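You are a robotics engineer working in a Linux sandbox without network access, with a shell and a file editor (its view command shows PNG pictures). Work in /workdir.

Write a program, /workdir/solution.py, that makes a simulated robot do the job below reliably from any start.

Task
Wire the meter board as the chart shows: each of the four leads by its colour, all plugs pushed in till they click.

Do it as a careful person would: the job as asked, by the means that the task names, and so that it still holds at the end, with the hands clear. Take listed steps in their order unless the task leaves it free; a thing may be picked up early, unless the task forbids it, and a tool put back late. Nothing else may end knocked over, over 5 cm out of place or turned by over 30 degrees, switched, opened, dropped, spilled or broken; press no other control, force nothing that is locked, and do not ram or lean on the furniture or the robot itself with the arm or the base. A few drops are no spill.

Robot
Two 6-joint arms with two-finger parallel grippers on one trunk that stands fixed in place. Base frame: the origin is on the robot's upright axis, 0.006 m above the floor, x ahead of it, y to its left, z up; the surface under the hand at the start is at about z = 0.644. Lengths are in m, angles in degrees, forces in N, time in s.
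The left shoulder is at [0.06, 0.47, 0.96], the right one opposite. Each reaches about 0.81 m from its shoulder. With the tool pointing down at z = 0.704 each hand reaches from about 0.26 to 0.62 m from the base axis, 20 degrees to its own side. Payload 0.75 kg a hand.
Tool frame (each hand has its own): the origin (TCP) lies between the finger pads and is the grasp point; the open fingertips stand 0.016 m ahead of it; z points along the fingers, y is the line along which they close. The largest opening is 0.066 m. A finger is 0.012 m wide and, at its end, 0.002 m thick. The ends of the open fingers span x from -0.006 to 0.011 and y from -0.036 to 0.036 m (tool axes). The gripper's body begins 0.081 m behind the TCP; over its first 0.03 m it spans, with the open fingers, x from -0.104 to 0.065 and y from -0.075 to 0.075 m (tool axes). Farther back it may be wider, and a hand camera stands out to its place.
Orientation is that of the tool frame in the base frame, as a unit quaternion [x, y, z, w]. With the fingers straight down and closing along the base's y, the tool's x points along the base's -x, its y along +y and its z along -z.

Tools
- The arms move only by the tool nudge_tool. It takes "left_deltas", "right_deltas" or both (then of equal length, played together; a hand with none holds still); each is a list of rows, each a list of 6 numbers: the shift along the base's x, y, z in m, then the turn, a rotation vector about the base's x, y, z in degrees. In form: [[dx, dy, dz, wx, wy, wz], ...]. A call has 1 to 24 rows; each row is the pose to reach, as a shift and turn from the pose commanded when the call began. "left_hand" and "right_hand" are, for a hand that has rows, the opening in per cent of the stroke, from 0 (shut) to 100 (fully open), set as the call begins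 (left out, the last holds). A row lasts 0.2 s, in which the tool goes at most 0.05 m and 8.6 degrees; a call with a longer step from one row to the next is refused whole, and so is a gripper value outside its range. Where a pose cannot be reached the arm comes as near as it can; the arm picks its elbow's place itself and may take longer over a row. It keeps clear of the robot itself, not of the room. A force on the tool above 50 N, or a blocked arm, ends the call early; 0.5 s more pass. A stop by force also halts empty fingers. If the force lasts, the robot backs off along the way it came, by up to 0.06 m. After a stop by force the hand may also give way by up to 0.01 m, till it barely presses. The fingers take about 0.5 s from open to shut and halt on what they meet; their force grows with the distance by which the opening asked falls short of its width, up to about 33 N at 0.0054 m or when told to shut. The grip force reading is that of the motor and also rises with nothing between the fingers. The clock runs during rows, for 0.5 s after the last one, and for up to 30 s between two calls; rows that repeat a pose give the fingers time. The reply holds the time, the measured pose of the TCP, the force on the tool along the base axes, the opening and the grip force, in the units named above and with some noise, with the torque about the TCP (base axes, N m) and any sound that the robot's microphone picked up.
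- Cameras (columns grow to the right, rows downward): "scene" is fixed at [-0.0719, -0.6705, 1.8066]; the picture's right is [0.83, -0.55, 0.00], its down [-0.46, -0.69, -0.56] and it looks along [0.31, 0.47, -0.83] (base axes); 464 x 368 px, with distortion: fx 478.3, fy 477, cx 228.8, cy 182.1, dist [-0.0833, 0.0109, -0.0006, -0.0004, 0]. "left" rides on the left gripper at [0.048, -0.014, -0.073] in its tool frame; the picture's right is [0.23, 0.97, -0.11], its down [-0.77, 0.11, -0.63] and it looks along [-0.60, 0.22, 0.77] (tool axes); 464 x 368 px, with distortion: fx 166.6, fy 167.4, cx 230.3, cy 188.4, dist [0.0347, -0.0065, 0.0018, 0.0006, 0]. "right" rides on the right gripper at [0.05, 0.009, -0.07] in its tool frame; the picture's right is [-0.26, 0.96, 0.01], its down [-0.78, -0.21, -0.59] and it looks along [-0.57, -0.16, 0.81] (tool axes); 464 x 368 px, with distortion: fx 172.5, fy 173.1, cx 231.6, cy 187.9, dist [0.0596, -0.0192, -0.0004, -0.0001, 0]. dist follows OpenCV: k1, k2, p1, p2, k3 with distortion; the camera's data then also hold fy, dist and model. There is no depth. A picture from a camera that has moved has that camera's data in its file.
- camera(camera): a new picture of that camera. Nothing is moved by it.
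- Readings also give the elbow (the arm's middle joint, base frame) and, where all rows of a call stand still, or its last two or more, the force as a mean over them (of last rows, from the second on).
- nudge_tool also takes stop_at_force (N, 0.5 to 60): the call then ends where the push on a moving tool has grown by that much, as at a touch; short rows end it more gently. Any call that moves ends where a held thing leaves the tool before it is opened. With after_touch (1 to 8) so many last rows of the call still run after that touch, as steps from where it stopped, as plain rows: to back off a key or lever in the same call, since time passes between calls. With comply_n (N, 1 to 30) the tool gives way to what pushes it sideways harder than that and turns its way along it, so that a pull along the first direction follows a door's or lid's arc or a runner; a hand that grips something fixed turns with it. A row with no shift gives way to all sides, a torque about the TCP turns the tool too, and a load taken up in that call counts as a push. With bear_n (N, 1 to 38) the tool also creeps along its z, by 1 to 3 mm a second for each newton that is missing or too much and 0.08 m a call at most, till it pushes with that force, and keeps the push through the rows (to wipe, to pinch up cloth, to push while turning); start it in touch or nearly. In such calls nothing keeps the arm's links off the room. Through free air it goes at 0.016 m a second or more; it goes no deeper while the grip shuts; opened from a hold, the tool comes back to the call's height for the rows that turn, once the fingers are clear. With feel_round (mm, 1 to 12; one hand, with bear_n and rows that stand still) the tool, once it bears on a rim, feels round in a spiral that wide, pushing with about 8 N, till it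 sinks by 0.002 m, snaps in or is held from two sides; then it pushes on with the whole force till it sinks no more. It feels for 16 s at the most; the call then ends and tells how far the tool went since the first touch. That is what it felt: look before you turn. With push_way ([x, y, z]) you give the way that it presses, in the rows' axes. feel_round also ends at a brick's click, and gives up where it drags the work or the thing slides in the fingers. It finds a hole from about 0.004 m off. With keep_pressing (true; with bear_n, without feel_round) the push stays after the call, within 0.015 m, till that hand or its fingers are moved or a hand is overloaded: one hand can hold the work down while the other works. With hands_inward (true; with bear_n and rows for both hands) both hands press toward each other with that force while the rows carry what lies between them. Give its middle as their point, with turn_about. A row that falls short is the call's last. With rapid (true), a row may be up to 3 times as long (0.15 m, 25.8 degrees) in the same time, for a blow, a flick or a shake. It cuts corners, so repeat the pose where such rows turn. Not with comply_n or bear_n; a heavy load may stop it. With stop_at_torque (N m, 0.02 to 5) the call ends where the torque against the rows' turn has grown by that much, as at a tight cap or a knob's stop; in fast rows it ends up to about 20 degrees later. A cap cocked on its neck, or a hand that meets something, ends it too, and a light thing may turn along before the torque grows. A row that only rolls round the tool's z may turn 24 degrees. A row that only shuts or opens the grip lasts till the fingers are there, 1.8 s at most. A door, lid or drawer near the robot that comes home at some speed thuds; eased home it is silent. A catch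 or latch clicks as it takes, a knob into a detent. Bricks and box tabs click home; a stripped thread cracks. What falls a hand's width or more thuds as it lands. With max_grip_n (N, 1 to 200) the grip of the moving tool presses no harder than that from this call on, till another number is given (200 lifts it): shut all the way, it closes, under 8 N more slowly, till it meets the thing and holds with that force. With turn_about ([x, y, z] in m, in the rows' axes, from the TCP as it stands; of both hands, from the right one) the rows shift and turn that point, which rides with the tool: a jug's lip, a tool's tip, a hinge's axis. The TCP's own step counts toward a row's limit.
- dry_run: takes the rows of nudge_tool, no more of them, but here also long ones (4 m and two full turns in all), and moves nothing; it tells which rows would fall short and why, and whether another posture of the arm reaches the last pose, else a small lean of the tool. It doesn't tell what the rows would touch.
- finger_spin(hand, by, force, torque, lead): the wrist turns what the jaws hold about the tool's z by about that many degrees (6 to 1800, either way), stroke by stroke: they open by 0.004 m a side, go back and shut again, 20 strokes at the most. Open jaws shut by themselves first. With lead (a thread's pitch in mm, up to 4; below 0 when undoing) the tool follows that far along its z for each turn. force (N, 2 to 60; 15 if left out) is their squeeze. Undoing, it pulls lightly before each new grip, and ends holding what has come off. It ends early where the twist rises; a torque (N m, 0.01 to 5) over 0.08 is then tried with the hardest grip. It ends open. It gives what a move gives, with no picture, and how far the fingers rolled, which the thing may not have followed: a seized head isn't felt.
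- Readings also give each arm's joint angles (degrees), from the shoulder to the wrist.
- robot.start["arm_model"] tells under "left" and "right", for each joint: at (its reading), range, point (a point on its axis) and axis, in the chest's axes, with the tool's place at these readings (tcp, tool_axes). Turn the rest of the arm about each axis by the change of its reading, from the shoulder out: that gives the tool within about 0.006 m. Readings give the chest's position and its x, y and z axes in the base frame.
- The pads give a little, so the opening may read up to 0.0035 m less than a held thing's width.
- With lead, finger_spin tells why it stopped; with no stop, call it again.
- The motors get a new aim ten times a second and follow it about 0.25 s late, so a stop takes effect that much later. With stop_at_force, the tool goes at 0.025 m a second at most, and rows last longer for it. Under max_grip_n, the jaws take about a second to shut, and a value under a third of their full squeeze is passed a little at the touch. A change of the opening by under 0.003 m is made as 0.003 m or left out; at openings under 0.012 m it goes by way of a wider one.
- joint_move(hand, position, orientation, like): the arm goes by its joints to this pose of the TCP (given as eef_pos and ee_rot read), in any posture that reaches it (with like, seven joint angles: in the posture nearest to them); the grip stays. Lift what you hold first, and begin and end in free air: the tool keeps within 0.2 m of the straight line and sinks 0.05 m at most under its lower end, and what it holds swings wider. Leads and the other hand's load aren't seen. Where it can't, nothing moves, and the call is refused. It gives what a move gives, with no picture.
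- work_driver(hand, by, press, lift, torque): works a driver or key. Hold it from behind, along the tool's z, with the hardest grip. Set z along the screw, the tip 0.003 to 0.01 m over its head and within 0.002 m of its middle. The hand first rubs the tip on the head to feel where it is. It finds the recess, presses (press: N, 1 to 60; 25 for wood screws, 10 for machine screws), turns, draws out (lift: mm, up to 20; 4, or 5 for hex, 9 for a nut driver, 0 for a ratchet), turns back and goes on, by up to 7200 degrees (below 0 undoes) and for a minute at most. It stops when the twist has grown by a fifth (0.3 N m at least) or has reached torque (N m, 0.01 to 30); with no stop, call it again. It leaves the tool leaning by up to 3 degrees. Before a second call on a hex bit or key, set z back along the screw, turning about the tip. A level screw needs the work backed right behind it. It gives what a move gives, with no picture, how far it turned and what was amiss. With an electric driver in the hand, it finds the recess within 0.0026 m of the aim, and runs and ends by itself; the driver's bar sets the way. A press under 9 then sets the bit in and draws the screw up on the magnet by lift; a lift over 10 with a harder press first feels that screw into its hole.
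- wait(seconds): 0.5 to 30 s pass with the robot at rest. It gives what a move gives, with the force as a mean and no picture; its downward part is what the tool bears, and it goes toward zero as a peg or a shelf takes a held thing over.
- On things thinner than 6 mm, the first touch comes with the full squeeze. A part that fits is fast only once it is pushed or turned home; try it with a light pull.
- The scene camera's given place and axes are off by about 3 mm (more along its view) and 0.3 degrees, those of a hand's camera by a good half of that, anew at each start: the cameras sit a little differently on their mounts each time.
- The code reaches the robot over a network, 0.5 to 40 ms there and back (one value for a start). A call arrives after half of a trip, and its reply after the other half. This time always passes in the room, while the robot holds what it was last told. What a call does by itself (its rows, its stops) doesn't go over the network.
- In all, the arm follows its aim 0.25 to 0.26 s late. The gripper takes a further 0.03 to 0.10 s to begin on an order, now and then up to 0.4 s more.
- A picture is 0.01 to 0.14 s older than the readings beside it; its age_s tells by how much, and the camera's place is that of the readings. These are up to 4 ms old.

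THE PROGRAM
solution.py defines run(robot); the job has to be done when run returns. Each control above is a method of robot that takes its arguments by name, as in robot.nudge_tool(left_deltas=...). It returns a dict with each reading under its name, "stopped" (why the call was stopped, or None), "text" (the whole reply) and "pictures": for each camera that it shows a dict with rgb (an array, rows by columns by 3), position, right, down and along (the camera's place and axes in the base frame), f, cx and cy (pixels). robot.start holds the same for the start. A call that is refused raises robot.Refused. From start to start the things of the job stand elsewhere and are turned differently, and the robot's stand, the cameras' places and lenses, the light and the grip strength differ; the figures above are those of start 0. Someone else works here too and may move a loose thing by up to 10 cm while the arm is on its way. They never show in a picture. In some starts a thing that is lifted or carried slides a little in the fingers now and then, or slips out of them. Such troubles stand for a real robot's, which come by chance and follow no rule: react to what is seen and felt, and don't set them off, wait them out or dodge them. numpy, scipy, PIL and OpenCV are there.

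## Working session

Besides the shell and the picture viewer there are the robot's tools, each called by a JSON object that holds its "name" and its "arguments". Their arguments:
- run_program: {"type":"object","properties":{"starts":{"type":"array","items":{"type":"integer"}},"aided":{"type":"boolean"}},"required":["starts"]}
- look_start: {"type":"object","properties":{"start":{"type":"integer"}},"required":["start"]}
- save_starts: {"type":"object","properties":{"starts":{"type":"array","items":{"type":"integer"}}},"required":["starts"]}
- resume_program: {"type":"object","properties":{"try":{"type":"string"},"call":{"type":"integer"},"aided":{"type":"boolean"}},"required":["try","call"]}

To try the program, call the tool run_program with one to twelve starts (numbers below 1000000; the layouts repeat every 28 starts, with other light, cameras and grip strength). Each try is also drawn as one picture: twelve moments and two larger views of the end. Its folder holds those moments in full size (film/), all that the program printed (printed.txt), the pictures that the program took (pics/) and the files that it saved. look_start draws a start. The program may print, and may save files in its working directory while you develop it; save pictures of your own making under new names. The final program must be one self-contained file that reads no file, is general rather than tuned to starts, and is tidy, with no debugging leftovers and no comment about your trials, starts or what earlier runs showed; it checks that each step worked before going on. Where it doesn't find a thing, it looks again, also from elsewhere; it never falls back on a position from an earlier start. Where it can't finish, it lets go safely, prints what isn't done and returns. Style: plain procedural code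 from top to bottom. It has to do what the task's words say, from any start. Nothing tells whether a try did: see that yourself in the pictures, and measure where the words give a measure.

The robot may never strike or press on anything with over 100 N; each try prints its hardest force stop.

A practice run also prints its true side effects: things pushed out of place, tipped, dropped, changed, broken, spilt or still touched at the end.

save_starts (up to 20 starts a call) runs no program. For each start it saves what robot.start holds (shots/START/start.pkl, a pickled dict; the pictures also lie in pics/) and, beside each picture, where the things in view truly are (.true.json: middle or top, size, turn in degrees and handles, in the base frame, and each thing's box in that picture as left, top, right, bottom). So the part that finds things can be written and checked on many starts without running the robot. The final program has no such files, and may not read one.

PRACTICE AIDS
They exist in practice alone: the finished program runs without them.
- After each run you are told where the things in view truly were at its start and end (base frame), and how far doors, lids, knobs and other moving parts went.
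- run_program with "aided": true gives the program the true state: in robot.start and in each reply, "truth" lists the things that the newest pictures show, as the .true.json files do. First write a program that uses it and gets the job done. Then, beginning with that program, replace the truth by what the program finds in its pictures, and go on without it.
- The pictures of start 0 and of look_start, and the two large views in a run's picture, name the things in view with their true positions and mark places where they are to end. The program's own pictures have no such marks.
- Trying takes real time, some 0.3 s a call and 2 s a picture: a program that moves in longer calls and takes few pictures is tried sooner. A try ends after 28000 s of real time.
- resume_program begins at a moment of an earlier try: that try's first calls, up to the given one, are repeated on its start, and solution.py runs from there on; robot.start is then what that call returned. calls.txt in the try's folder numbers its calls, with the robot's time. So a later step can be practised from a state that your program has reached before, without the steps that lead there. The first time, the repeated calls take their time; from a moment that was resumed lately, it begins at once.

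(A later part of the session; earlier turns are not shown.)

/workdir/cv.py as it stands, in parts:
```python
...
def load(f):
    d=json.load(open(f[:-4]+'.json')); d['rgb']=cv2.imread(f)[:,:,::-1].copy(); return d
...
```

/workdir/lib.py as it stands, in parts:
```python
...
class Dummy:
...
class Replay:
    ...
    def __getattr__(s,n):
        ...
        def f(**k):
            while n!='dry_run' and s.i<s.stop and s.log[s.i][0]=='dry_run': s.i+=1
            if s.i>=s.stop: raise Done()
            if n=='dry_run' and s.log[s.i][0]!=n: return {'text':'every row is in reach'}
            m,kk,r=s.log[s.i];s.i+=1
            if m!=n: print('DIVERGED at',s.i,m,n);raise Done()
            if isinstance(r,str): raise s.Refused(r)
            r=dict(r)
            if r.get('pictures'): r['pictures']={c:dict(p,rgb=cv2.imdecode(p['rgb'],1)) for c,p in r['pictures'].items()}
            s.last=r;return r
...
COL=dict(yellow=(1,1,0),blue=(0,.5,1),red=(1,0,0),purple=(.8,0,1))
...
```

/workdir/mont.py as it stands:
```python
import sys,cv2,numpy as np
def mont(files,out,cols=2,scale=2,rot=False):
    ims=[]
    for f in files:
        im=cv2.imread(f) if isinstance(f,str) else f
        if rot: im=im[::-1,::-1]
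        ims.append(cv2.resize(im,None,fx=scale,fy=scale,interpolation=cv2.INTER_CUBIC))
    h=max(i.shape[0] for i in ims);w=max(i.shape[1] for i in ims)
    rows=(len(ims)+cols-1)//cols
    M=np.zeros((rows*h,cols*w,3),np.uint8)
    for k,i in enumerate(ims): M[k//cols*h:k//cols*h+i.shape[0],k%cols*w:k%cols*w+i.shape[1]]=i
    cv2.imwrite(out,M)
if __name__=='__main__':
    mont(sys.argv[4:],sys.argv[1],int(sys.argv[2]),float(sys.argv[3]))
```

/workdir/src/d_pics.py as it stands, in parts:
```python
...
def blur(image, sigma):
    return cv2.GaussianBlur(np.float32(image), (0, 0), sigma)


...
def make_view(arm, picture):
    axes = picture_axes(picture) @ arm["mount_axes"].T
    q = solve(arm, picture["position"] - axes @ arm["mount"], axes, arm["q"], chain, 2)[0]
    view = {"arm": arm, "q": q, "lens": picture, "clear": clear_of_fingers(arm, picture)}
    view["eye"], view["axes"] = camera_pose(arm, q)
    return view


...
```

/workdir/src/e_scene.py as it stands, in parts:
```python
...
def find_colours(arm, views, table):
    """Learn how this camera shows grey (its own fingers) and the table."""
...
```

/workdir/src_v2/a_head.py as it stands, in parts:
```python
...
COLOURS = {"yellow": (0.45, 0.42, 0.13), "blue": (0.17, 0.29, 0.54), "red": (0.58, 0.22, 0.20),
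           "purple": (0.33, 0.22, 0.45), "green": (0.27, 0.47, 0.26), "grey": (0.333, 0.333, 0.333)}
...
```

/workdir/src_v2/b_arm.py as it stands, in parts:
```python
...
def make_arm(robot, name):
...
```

View /workdir/v/a.png

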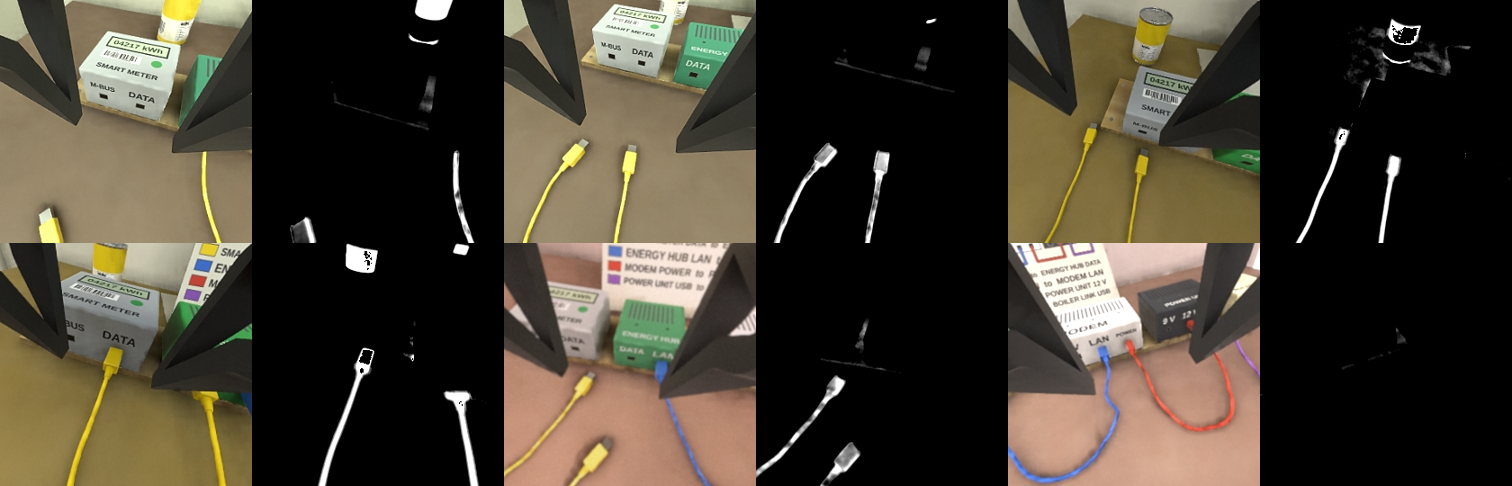

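{"name": "save_starts", "arguments": {"starts": [100,101,102,103,104,105,106,107,108,109,110,111,112,113,114,115,116,117,118,119]}}

```text
shots/100: start.pkl, pics/000_scene.true.json, pics/000_right.true.json, pics/000_left.true.json
shots/101: start.pkl, pics/000_scene.true.json, pics/000_right.true.json, pics/000_left.true.json
shots/102: start.pkl, pics/000_scene.true.json, pics/000_right.true.json, pics/000_left.true.json
shots/103: start.pkl, pics/000_scene.true.json, pics/000_right.true.json, pics/000_left.true.json
shots/104: start.pkl, pics/000_scene.true.json, pics/000_right.true.json, pics/000_left.true.json
shots/105: start.pkl, pics/000_scene.true.json, pics/000_right.true.json, pics/000_left.true.json
shots/106: start.pkl, pics/000_scene.true.json, pics/000_right.true.json, pics/000_left.true.json
shots/107: start.pkl, pics/000_scene.true.json, pics/000_right.true.json, pics/000_left.true.json
shots/108: start.pkl, pics/000_scene.true.json, pics/000_right.true.json, pics/000_left.true.json
shots/109: start.pkl, pics/000_scene.true.json, pics/000_right.true.json, pics/000_left.true.json
shots/110: start.pkl, pics/000_scene.true.json, pics/000_right.true.json, pics/000_left.true.json
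shots/111: start.pkl, pics/000_scene.true.json, pics/000_right.true.json, pics/000_left.true.json
shots/112: start.pkl, pics/000_scene.true.json, pics/000_right.true.json, pics/000_left.true.json
shots/113: start.pkl, pics/000_scene.true.json, pics/000_right.true.json, pics/000_left.true.json
shots/114: start.pkl, pics/000_scene.true.json, pics/000_right.true.json, pics/000_left.true.json
shots/115: start.pkl, pics/000_scene.true.json, pics/000_right.true.json, pics/000_left.true.json
shots/116: start.pkl, pics/000_scene.true.json, pics/000_right.true.json, pics/000_left.true.json
shots/117: start.pkl, pics/000_scene.true.json, pics/000_right.true.json, pics/000_left.true.json
shots/118: start.pkl, pics/000_scene.true.json, pics/000_right.true.json, pics/000_left.true.json
shots/119: start.pkl, pics/000_scene.true.json, pics/000_right.true.json, pics/000_left.true.json
```

{"name": "save_starts", "arguments": {"starts": [120,121,122,123,124,125,126,127,128,129,130,131,132,133,134,135,136,137,138,139]}}

```text
shots/120: start.pkl, pics/000_scene.true.json, pics/000_right.true.json, pics/000_left.true.json
shots/121: start.pkl, pics/000_scene.true.json, pics/000_right.true.json, pics/000_left.true.json
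shots/122: start.pkl, pics/000_scene.true.json, pics/000_right.true.json, pics/000_left.true.json
shots/123: start.pkl, pics/000_scene.true.json, pics/000_right.true.json, pics/000_left.true.json
shots/124: start.pkl, pics/000_scene.true.json, pics/000_right.true.json, pics/000_left.true.json
shots/125: start.pkl, pics/000_scene.true.json, pics/000_right.true.json, pics/000_left.true.json
shots/126: start.pkl, pics/000_scene.true.json, pics/000_right.true.json, pics/000_left.true.json
shots/127: start.pkl, pics/000_scene.true.json, pics/000_right.true.json, pics/000_left.true.json
shots/128: start.pkl, pics/000_scene.true.json, pics/000_right.true.json, pics/000_left.true.json
shots/129: start.pkl, pics/000_scene.true.json, pics/000_right.true.json, pics/000_left.true.json
shots/130: start.pkl, pics/000_scene.true.json, pics/000_right.true.json, pics/000_left.true.json
shots/131: start.pkl, pics/000_scene.true.json, pics/000_right.true.json, pics/000_left.true.json
shots/132: start.pkl, pics/000_scene.true.json, pics/000_right.true.json, pics/000_left.true.json
shots/133: start.pkl, pics/000_scene.true.json, pics/000_right.true.json, pics/000_left.true.json
shots/134: start.pkl, pics/000_scene.true.json, pics/000_right.true.json, pics/000_left.true.json
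shots/135: start.pkl, pics/000_scene.true.json, pics/000_right.true.json, pics/000_left.true.json
shots/136: start.pkl, pics/000_scene.true.json, pics/000_right.true.json, pics/000_left.true.json
shots/137: start.pkl, pics/000_scene.true.json, pics/000_right.true.json, pics/000_left.true.json
shots/138: start.pkl, pics/000_scene.true.json, pics/000_right.true.json, pics/000_left.true.json
shots/139: start.pkl, pics/000_scene.true.json, pics/000_right.true.json, pics/000_left.true.json
```

{"name": "save_starts", "arguments": {"starts": [140,141,142,143,144,145,146,147,148,149,150,151,152,153,154,155,156,157,158,159]}}

```text
shots/140: start.pkl, pics/000_scene.true.json, pics/000_right.true.json, pics/000_left.true.json
shots/141: start.pkl, pics/000_scene.true.json, pics/000_right.true.json, pics/000_left.true.json
shots/142: start.pkl, pics/000_scene.true.json, pics/000_right.true.json, pics/000_left.true.json
shots/143: start.pkl, pics/000_scene.true.json, pics/000_right.true.json, pics/000_left.true.json
shots/144: start.pkl, pics/000_scene.true.json, pics/000_right.true.json, pics/000_left.true.json
shots/145: start.pkl, pics/000_scene.true.json, pics/000_right.true.json, pics/000_left.true.json
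shots/146: start.pkl, pics/000_scene.true.json, pics/000_right.true.json, pics/000_left.true.json
shots/147: start.pkl, pics/000_scene.true.json, pics/000_right.true.json, pics/000_left.true.json
shots/148: start.pkl, pics/000_scene.true.json, pics/000_right.true.json, pics/000_left.true.json
shots/149: start.pkl, pics/000_scene.true.json, pics/000_right.true.json, pics/000_left.true.json
shots/150: start.pkl, pics/000_scene.true.json, pics/000_right.true.json, pics/000_left.true.json
shots/151: start.pkl, pics/000_scene.true.json, pics/000_right.true.json, pics/000_left.true.json
shots/152: start.pkl, pics/000_scene.true.json, pics/000_right.true.json, pics/000_left.true.json
shots/153: start.pkl, pics/000_scene.true.json, pics/000_right.true.json, pics/000_left.true.json
shots/154: start.pkl, pics/000_scene.true.json, pics/000_right.true.json, pics/000_left.true.json
shots/155: start.pkl, pics/000_scene.true.json, pics/000_right.true.json, pics/000_left.true.json
shots/156: start.pkl, pics/000_scene.true.json, pics/000_right.true.json, pics/000_left.true.json
shots/157: start.pkl, pics/000_scene.true.json, pics/000_right.true.json, pics/000_left.true.json
shots/158: start.pkl, pics/000_scene.true.json, pics/000_right.true.json, pics/000_left.true.json
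shots/159: start.pkl, pics/000_scene.true.json, pics/000_right.true.json, pics/000_left.true.json
```

```bash
cd /workdir && ls shots | wc -l; ls shots/100 shots/100/pics; head -c 700 shots/100/pics/000_left.true.json
```

```text
100
shots/100:
pics
start.pkl

shots/100/pics:
000_left.json
000_left.png
000_left.true.json
000_right.json
000_right.png
000_right.true.json
000_scene.json
000_scene.png
000_scene.true.json
{"time_s": 0.0, "things": [{"name": "yellow patch lead", "centre": [0.279, 0.328, 0.747], "corners": [[0.375, 0.31, 0.751], [0.335, 0.378, 0.751], [0.221, 0.35, 0.746], [0.237, 0.295, 0.746]], "top_z": 0.751, "box": [249, -16, 320, 75]}, {"name": "yellow network plug", "centre": [0.358, 0.376, 0.751], "size": [0.015, 0.013, 0.048], "yaw": -93.0, "tilt": 90, "foot_top_z": [0.745, 0.758], "box": [274, 62, 292, 91]}, {"name": "yellow network plug", "centre": [0.396, 0.316, 0.751], "size": [0.015, 0.013, 0.048], "yaw": -76.0, "tilt": 90, "foot_top_z": [0.745, 0.758], "box": [243, 74, 253, 101]}, {"name": "blue patch lead", "centre": [0.325, 0.047, 0.747], "corners": [[0.418, 0.026, 0.751], [0.38
```

```bash
cd /workdir && cat > t20.py <<'E'
from lib import *
ims=[]
for s in list(range(28,40))+list(range(100,160)):
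    rb=Dummy(s);a=make_arm(rb,'left');v=make_view(a,rb.start['pictures']['left'])
    T=json.load(open(f'shots/{s}/pics/000_left.true.json'))['things'];Y=[t for t in T if t['name']=='yellow network plug']
    b=np.mean([t['box'] for t in Y],0) if Y else np.array([200,50,200,50]);x,y=int(np.clip((b[0]+b[2])/2-20,65,399)),int(np.clip((b[1]+b[3])/2-5,35,300))
    im=v['lens']['rgb'][y-35:y+35,x-65:x+65,::-1].copy();cv2.putText(im,str(s),(1,10),0,.35,(0,255,0));ims.append(im)
mont(ims,'v/a.png',9,1.2)
E
python3 t20.py
```

```text
Traceback (most recent call last):
  File "/workdir/t20.py", line 6, in <module>
    b=np.mean([t['box'] for t in Y],0) if Y else np.array([200,50,200,50]);x,y=int(np.clip((b[0]+b[2])/2-20,65,399)),int(np.clip((b[1]+b[3])/2-5,35,300))
               ~^^^^^^^
KeyError: 'box'
```

View /workdir/v/a.png

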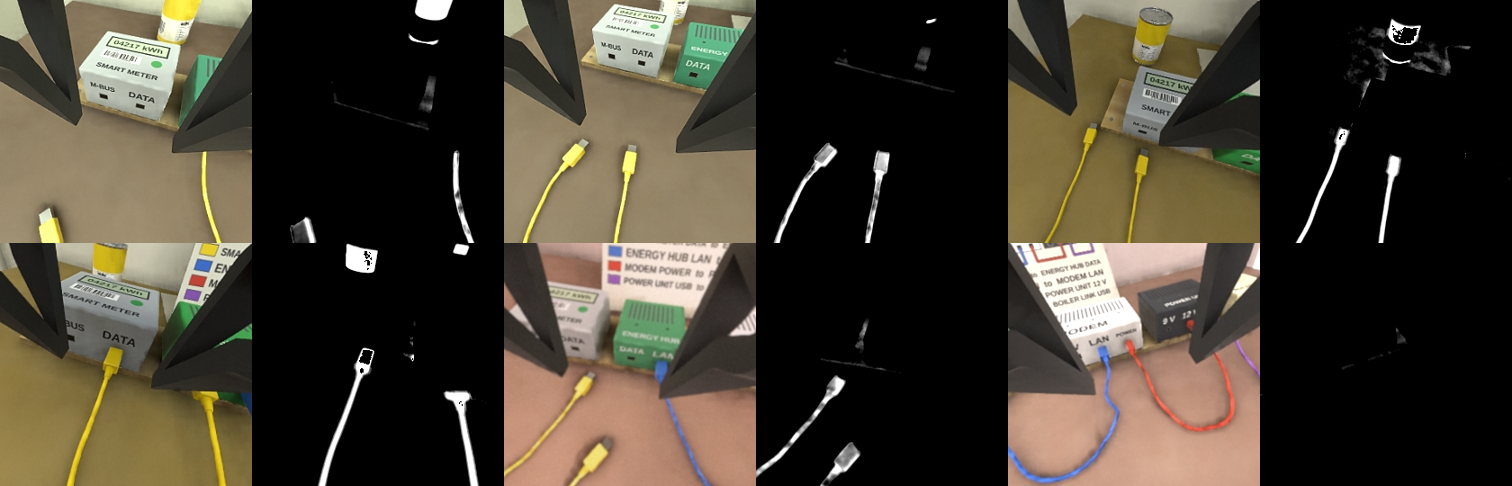

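```bash
cd /workdir && cat > t20.py <<'E'
from lib import *
ims=[];pl=np.full((672,560,3),255,np.uint8)
xy=lambda c:(int(280+(c[0]-c[1])/sum(c)*620-40),int(600-c[2]/sum(c)*900))
for s in list(range(0,40))+list(range(100,160)):
  for n in('left','right'):
    rb=Dummy(s);a=make_arm(rb,n);v=make_view(a,rb.start['pictures'][n])
    T=[t for t in json.load(open(f'shots/{s}/pics/000_{n}.true.json'))['things'] if 'box' in t and 'plug' in t['name']]
    if not T: continue
    find_colours(a,[v],T[0]['foot_top_z'][0]);cv2.circle(pl,xy(a['colours']['table']),2,(0,0,0),-1)
    rgb=blur(v['lens']['rgb'],.8)*a['balance']
    for t in T:
        l,u,r,b=t['box'];c=t['name'].split()[0]
        if min(l,u)<3 or r>460 or b>365 or not v['clear'][u:b,l:r].all(): continue
        px=rgb[u:b,l:r].reshape(-1,3);k=(px/px.sum(1)[:,None])@(np.array(COLOURS[c])-a['colours']['table'])
        cv2.circle(pl,xy(px[np.argsort(-k)[:12]].mean(0)),1,tuple(220*x for x in COL[c][::-1]),-1)
    Y=[t for t in T if t['name']=='yellow network plug']
    if n=='left' and s>=100 and Y:
        b=np.mean([t['box'] for t in Y],0);x,y=int(np.clip((b[0]+b[2])/2-20,65,399)),int(np.clip((b[1]+b[3])/2-5,35,300))
        im=v['lens']['rgb'][y-35:y+35,x-65:x+65,::-1].copy();cv2.putText(im,str(s),(1,10),0,.35,(0,255,0));ims.append(im)
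for c in COLOURS: cv2.drawMarker(pl,xy(COLOURS[c]),(0,160,0),0,16,2)
mont(ims,'v/b.png',7,1.05);m=cv2.imread('v/b.png');o=np.zeros((672,m.shape[1],3),np.uint8);o[:m.shape[0]]=m[:672];cv2.imwrite('v/b.png',np.hstack([o,pl]))
E
python3 t20.py && echo ok
```

```text
ok
```

View /workdir/v/b.png

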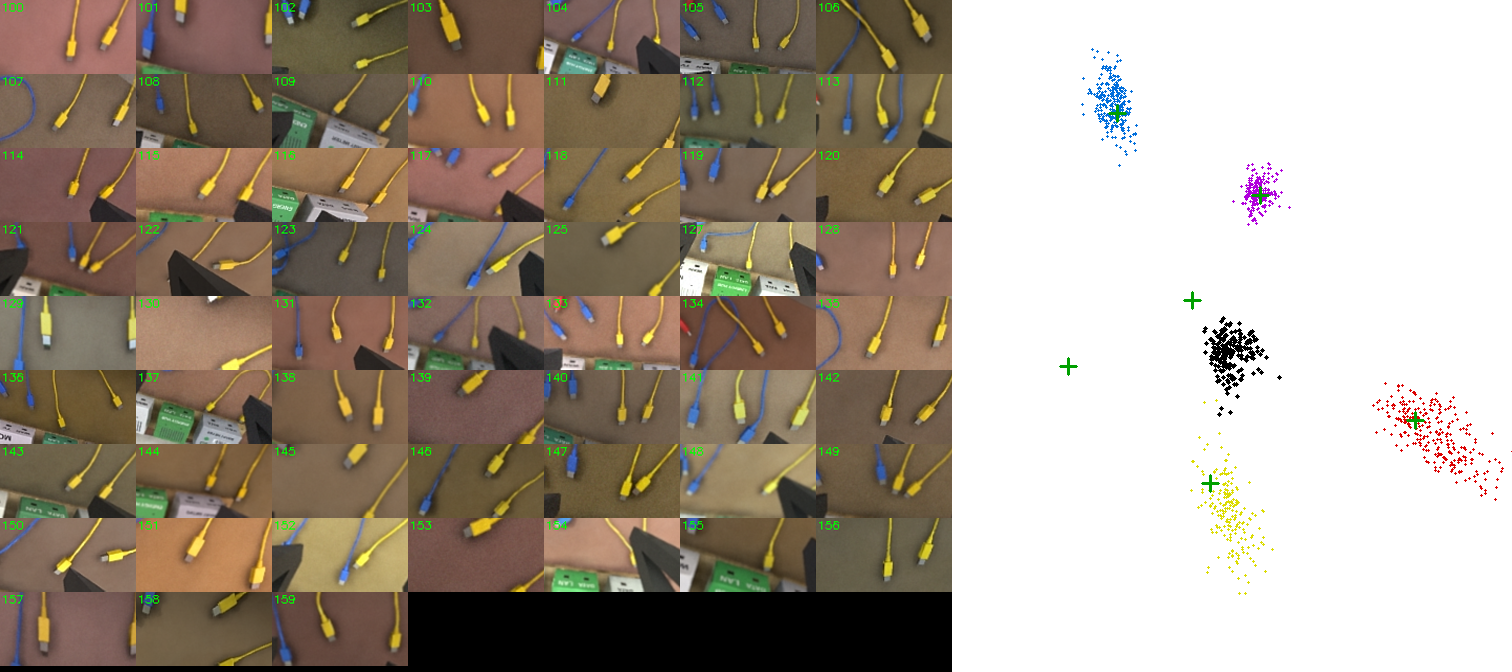

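```bash
cd /workdir && ls && wc -l src/*.py && cat src/a_head.py src/e_scene.py
```

```text
build.py
ck.py
cv.py
devwrap.py
e1.py
ed.py
exp_base.py
exp_ctl.py
exp_main.py
fault.py
fing.py
ht.py
kin.py
lib.py
lp.py
mk.py
mont.py
mp.py
ortho.py
pics
plot.py
runs
sfm.py
sfm2.py
shots
sm.py
so.py
solution.py
src
src_v1
src_v2
st.py
start0
t1.py
t10.py
t11.py
t12.py
t13.py
t14.py
t15.py
t16.py
t17.py
t18.py
t19.py
t2.py
t20.py
t3.py
t4.py
t5.py
t6.py
t7.py
t8.py
t9.py
th0.py
tr.py
v
   64 src/a_head.py
  112 src/b_arm.py
  138 src/c_move.py
  177 src/d_pics.py
  157 src/e_scene.py
  182 src/f_plugs.py
  158 src/h_survey.py
  207 src/i_plan.py
  317 src/j_hand.py
   61 src/z_main.py
 1573 total
"""Wire the meter board: plug each of the four leads into the two sockets that the chart gives it."""
import itertools

import cv2
import numpy as np
from scipy.optimize import least_squares
from scipy.spatial import ConvexHull
from scipy.spatial.transform import Rotation

MM = 0.001
UP = np.array([0.0, 0.0, 1.0])

# The board's sockets from left to right: distance from the first one (mm at scale 1) and kind.
SOCKETS = {
    "SMART METER M-BUS": (0, "network"), "SMART METER DATA": (60, "network"),
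    "ENERGY HUB DATA": (155, "network"), "ENERGY HUB LAN": (205, "network"),
    "MODEM WAN": (295, "network"), "MODEM TV": (340, "network"),
    "MODEM LAN": (385, "network"), "MODEM POWER": (435, "power"),
    "POWER UNIT 9 V": (520, "power"), "POWER UNIT 12 V": (565, "power"),
    "POWER UNIT USB": (610, "usb"), "BOILER LINK USB": (710, "small usb"),
}
CHART = {
    "yellow": ("SMART METER DATA", "ENERGY HUB DATA"),
    "blue": ("ENERGY HUB LAN", "MODEM LAN"),
    "red": ("MODEM POWER", "POWER UNIT 12 V"),
    "purple": ("POWER UNIT USB", "BOILER LINK USB"),
}

JOINTS = [0, 1, 3, 4, 5, 6]  # the readings that belong to the six moving joints
STRAIGHT_ELBOW = np.radians(16)
STIFFNESS = np.array([150.0, 330.0, 330.0, 60.0, 240.0, 60.0])  # N m per radian
FRICTION_LAG = np.radians([0.22, 1.15, 0.45, 0.25, 0.3, 0.28])  # how far a moving joint trails its aim
# Likely size of an arm's errors: joint offsets, sag, shift of its base, turn of its camera.
ERROR_SPREAD = np.array([0.02, 0.008, 0.008, 0.06, 0.03, 0.04] + [0.007] * 4 + [0.004] * 3 + [0.004] * 3)

STROKE = 0.066
# One finger in tool axes (mm, y counted from its pad): three sharp outline edges, and two blocks that cover it.
FINGER_EDGES = np.array([[[-22.61, 5.93, -44.13], [-2.35, 0.34, 13.07]],
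                         [[-1.6, 0.0, 15.62], [6.68, 0.0, 15.68]],
                         [[8.59, 3.15, 14.54], [15.51, 17.27, -19.13]]])
FINGER_BLOCKS = (
    [[-2, 0, 16], [8.5, 0, 16], [-2, 3, 16], [8.5, 3, 16], [16, 18, -19], [-14, 18, -19],
     [16, 3, -42], [-23, 3, -44], [16, 18, -42]],
    [[16, 10, -17], [16, 42, -17], [0, 42, -17], [20, 42, -32], [20, 10, -32], [-23, 5, -44], [-40, 5, -75],
     [16, 5, -44], [16, 5, -75], [16, 75, -75], [16, 55, -40], [-20, 55, -40]],
)

# Colours as shares of red, green and blue. Every pixel is taken as a mix of three neighbouring ones.
COLOURS = {"yellow": (0.45, 0.42, 0.13), "blue": (0.17, 0.29, 0.54), "red": (0.58, 0.22, 0.20),
           "purple": (0.33, 0.22, 0.45), "green": (0.27, 0.47, 0.26), "grey": (0.333, 0.333, 0.333)}
MIXES = (("table", "yellow", "red"), ("table", "red", "purple"), ("table", "purple", "grey"),
         ("grey", "purple", "blue"), ("grey", "blue", "green"), ("table", "grey", "green"),
         ("table", "green", "yellow"))
HOLES = {"network": (13.2, 9.0), "power": (6.7, 6.7), "usb": (13.2, 5.7), "small usb": (10.2, 4.1)}  # mm
# Plugs (mm at scale 1): the body's length, width and height, its edge radius and the length of the metal tip.
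PLUGS = {"network": (26.0, 15.7, 13.8, 1.5, 12.8), "power": (26.0, 12.7, 12.8, 3.0, 9.4),
         "usb": (26.0, 16.8, 10.8, 1.5, 9.0), "small usb": (25.7, 13.7, 10.6, 1.5, 6.5),
         "lead": (26.0, 7.0, 4.0, 1.5, 0.0)}
WIDTH_SPREAD = {"network": 0.35, "power": 0.6, "usb": 0.35, "small usb": 1.0}  # mm, as the fingers measure it
GRIPPER_BODY = np.array([[x, y, -81] for x in (-104, -20, 65) for y in (0, 75)]) * MM
PAD_GIVE = 0.8 * MM  # the opening reads this much less than a held plug's width
PLUG_PITCHES = np.array([7, 12, 17, 22, 27, 32, 37, 42, 47])  # leans of the tool with which a plug can go in
SHIFT_PITCHES = np.array([-20, -10, 0, 10, 20, 30, 40, 47])
HARDEST = 0.8  # the most awkward posture that is planned for


# ---------------------------------------------------------------- the table and the board

def plane(xs, ys, z):
    """A level grid of points; its first index runs along x, its second along y."""
    return np.stack(np.broadcast_arrays(xs[:, None], ys, z), axis=-1)


def find_colours(arm, views, table):
    """Learn how this camera shows grey (its own fingers) and the table."""
    patch = plane(np.linspace(0.33, 0.45, 30), np.linspace(-0.3, 0.3, 100), table)
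    fingers, wood = [], []
    for view in views:
        soft, pixels = blur(view["lens"]["rgb"], 2), project(view, patch)
        fingers.append(soft[view["clear"] == 0][::7])
        wood.append(sample(soft, pixels)[sample(view["clear"], pixels) > 0.9])
    fingers = np.concatenate(fingers)
    low, high = np.percentile(fingers.sum(1), [25, 60])
    grey = fingers[(fingers.sum(1) >= low) & (fingers.sum(1) <= high)].mean(0)
    arm["balance"] = grey.mean() / grey
    wood = np.median(np.concatenate(wood), axis=0) * arm["balance"]
    arm["colours"] = dict(COLOURS, table=wood / wood.sum())


def colour_masks(view):
    """For each lead's colour, how much of each pixel it covers (0 to 1)."""
    if "masks" not in view:
        rgb = blur(view["lens"]["rgb"], 0.6) * np.float32(view["arm"]["balance"] / 255)
        parts = np.array([cv2.transform(rgb, np.linalg.inv([view["arm"]["colours"][name] for name in mix]).T)
                          for mix in MIXES])
        chosen = np.minimum(np.minimum(parts[..., 0], parts[..., 1]), parts[..., 2]).argmax(0)
        floor = 0.1 + 0.6 * blur(rgb.sum(2), 1.0)
        view["masks"] = {}
        for colour in CHART:
            amount = sum(parts[i, ..., mix.index(colour)] * (chosen == i)
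                         for i, mix in enumerate(MIXES) if colour in mix)
            share = amount / np.maximum(cv2.dilate(amount, np.ones((5, 5))), floor)
            view["masks"][colour] = np.float16(np.clip(2 * share - 0.5, 0, 1))
    return view["masks"]


def find_table(views, guess, doubt=0.14):
    """The height at which the views agree best on where the leads lie, and how well they agree."""
    def agreement(z):
        points = plane(np.arange(0.25, 0.52, 0.002), np.arange(-0.4, 0.4, 0.002), z)
        total, squares, count = 0.0, 0.0, 0.0
        for view in views:
            pixels = project(view, points)
            seen = sample(view["clear"], pixels)
            marks = np.dstack([sample(colour_masks(view)[colour], pixels) for colour in CHART])
            marks = np.maximum(blur(marks, 1.0) - 1.3 * blur(marks, 5.0), 0) * seen[..., None]
            total, squares, count = total + marks, squares + marks ** 2, count + seen[..., None]
        return (total ** 2 - squares).sum() / ((squares * np.maximum(count - 1, 0)).sum() + 1000)

    for span, step in ((doubt, 0.01), (0.008, 0.001)):
        score, guess = max((agreement(z), z) for z in guess + np.arange(-span, span + step / 2, step))
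    P('tab TAB', round(score, 2))  #D
    return guess - 0.0035, score


def top_view(views, points, colour):
    """A lead's mask on a grid of points, merged from the views."""
    total, weights, points = 0.0, 1e-9, np.float32(points)
    for view in views:
        sights = (points - np.float32(view["eye"])) @ np.float32(view["axes"])
        pixels = to_pixels(view["lens"], sights)
        weight = (sample(view["clear"], pixels) > 0.9) / (sights ** 2).sum(-1) ** 4
        total, weights = total + weight * sample(colour_masks(view)[colour], pixels), weights + weight
    return np.float32(total / weights)


def hole_votes(views, points):
    """How much each grid point looks like a small dark hole in an upright face."""
    around = np.array([[0, 0, 9], [0, 0, -9], [0, 11, 0], [0, -11, 0], [0, 9, -16], [0, -9, -16]]) * MM
    total, weights = 0.0, 20.0
    for view in views:
        light = np.log(blur(grey_of(view), 0.7) + 0.05)
        pixels = [project(view, points + offset) for offset in (np.zeros(3), *around)]
        darkness = np.min([sample(light, p) for p in pixels[1:]], axis=0) - sample(light, pixels[0])
        sight = points - view["eye"]
        weight = np.maximum(sight[..., 0], 0) / np.linalg.norm(sight, axis=-1) ** 3
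        weight = np.minimum(weight, 25) * np.min([sample(view["clear"], p) > 0.99 for p in pixels], axis=0)
        total, weights = total + weight * np.clip(darkness, 0, 0.6), weights + weight
    return blur(np.sqrt(cv2.dilate(np.float32(total / weights), np.ones((3, 1)))), 0.8)


def find_board(views, table):
    """Find the row of sockets: the first one's place, the board's heading and its scale."""
    places = np.array([place for name, (place, _) in SOCKETS.items() if "UNIT" not in name]) * MM
    xs, ys = np.arange(0.38, 0.7, 0.002), np.arange(-0.7, 0.62, 0.002)
    firsts = np.flatnonzero(ys > 0.14)
    best = {"score": -1.0}
    for height in np.arange(29, 50, 5) * MM:
        points = plane(xs, ys, table + height)
        votes = hole_votes(views, points)
        for yaw, scale in itertools.product(np.arange(-12, 12.1, 0.4), np.arange(0.88, 1.13, 0.004)):
            steps = np.rint(np.outer(places * scale, -level_axes(yaw)[:2, 1]) / 0.002).astype(int)
            score = sum(np.roll(votes[:, firsts[0] + dy:firsts[-1] + dy], -dx, axis=0) for dx, dy in steps) / len(steps)
            if score.max() > best["score"]:
                i, j = np.unravel_index(score.argmax(), score.shape)
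                best = {"score": score.max(), "first": points[i, firsts[j]], "yaw": yaw, "scale": scale}
    return best


def socket_guess(world, name):
    board = world["board"]
    return board["first"] - level_axes(board["yaw"])[:, 1] * SOCKETS[name][0] * MM * board["scale"]


def between_sockets(world, colour):
    return np.mean([socket_guess(world, name) for name in CHART[colour]], axis=0)


def socket_template(name, scale, grain):
    """How a socket looks from the front: a dark hole in a thin bright rim on its device's face."""
    half = np.array(HOLES[SOCKETS[name][1]]) * scale / 2
    across, up = np.meshgrid(*[np.abs(np.arange(-n, n + 1) * grain) for n in np.int32((half + 3) / grain)])
    outside = np.hypot(across, up) - half[0] if half[0] == half[1] else np.maximum(across - half[0], up - half[1])
    face = 0.07 if "UNIT" in name else 0.7 if "HUB" in name else 1.0
    return blur(np.interp(outside, [-0.1, 0.1, 0.7, 0.9], [0, 1, 1, face]), 0.8 / grain)


def find_socket(world, views, name, ranging=True):
    """The middle of a socket's mouth, or None if too few views show it; without ranging, on the board's front."""
    guess, axes, grain, half = socket_guess(world, name), level_axes(world["board"]["yaw"]), 0.25, 180
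    template = socket_template(name, world["board"]["scale"], grain)
    steps = np.arange(-half, half + 1) * grain * MM
    face = guess + steps[:, None, None] * UP + steps[:, None] * axes[:, 1]
    middle = half - np.array(template.shape[::-1]) // 2
    eyes, matches, clears = [], [], []
    for view in views:
        eye = (view["eye"] - guess) @ axes / MM
        if np.linalg.norm(eye) < min(260, -eye[0] / 0.6):
            pixels = project(view, face)
            eyes.append(eye)
            matches.append(cv2.matchTemplate(sample(grey_of(view), pixels), template, cv2.TM_CCOEFF_NORMED))
            clears.append(cv2.matchTemplate(sample(view["clear"], pixels), np.ones_like(template), cv2.TM_CCORR))
    if not eyes:
        return None

    def read(maps, spots):
        on_face = [eye[1:] + (spots[..., 1:] - eye[1:]) * eye[0] / (eye[0] - spots[..., :1]) for eye in eyes]
        return np.array([sample(image, places / grain + middle) for image, places in zip(maps, on_face)])

    weights, best = unit(np.linalg.norm(eyes, axis=1) ** -3), np.zeros(3)
    block = np.stack(np.meshgrid(*[np.linspace(-1, 1, 41)] * 3), -1).reshape(41, -1, 3)
    for spans in ([20 * ranging, 8, 11], [3 * ranging, 1.5, 2]):
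        spots = best + block * spans
        seen = read(clears, spots if spans[1] > 5 else best[None, None]) > 0.98 * template.size
        score = np.tensordot(weights, seen * np.maximum(read(matches, spots) - 0.35, -0.1), 1)
        best = spots.reshape(-1, 3)[score.argmax()]
    good = seen.ravel() & (read(matches, best[None, None]).ravel() > 0.5)
    P('socket', name, best, good.sum(), seen.sum(), (read(matches, best[None, None]).ravel() * seen.ravel())[np.argsort(-weights)][:6])  #D
    if not good.any() or (ranging and np.linalg.norm(np.ptp(unit(np.array(eyes)[good]), axis=0)) < 0.25):
        return None
    return guess + axes @ best * MM
```

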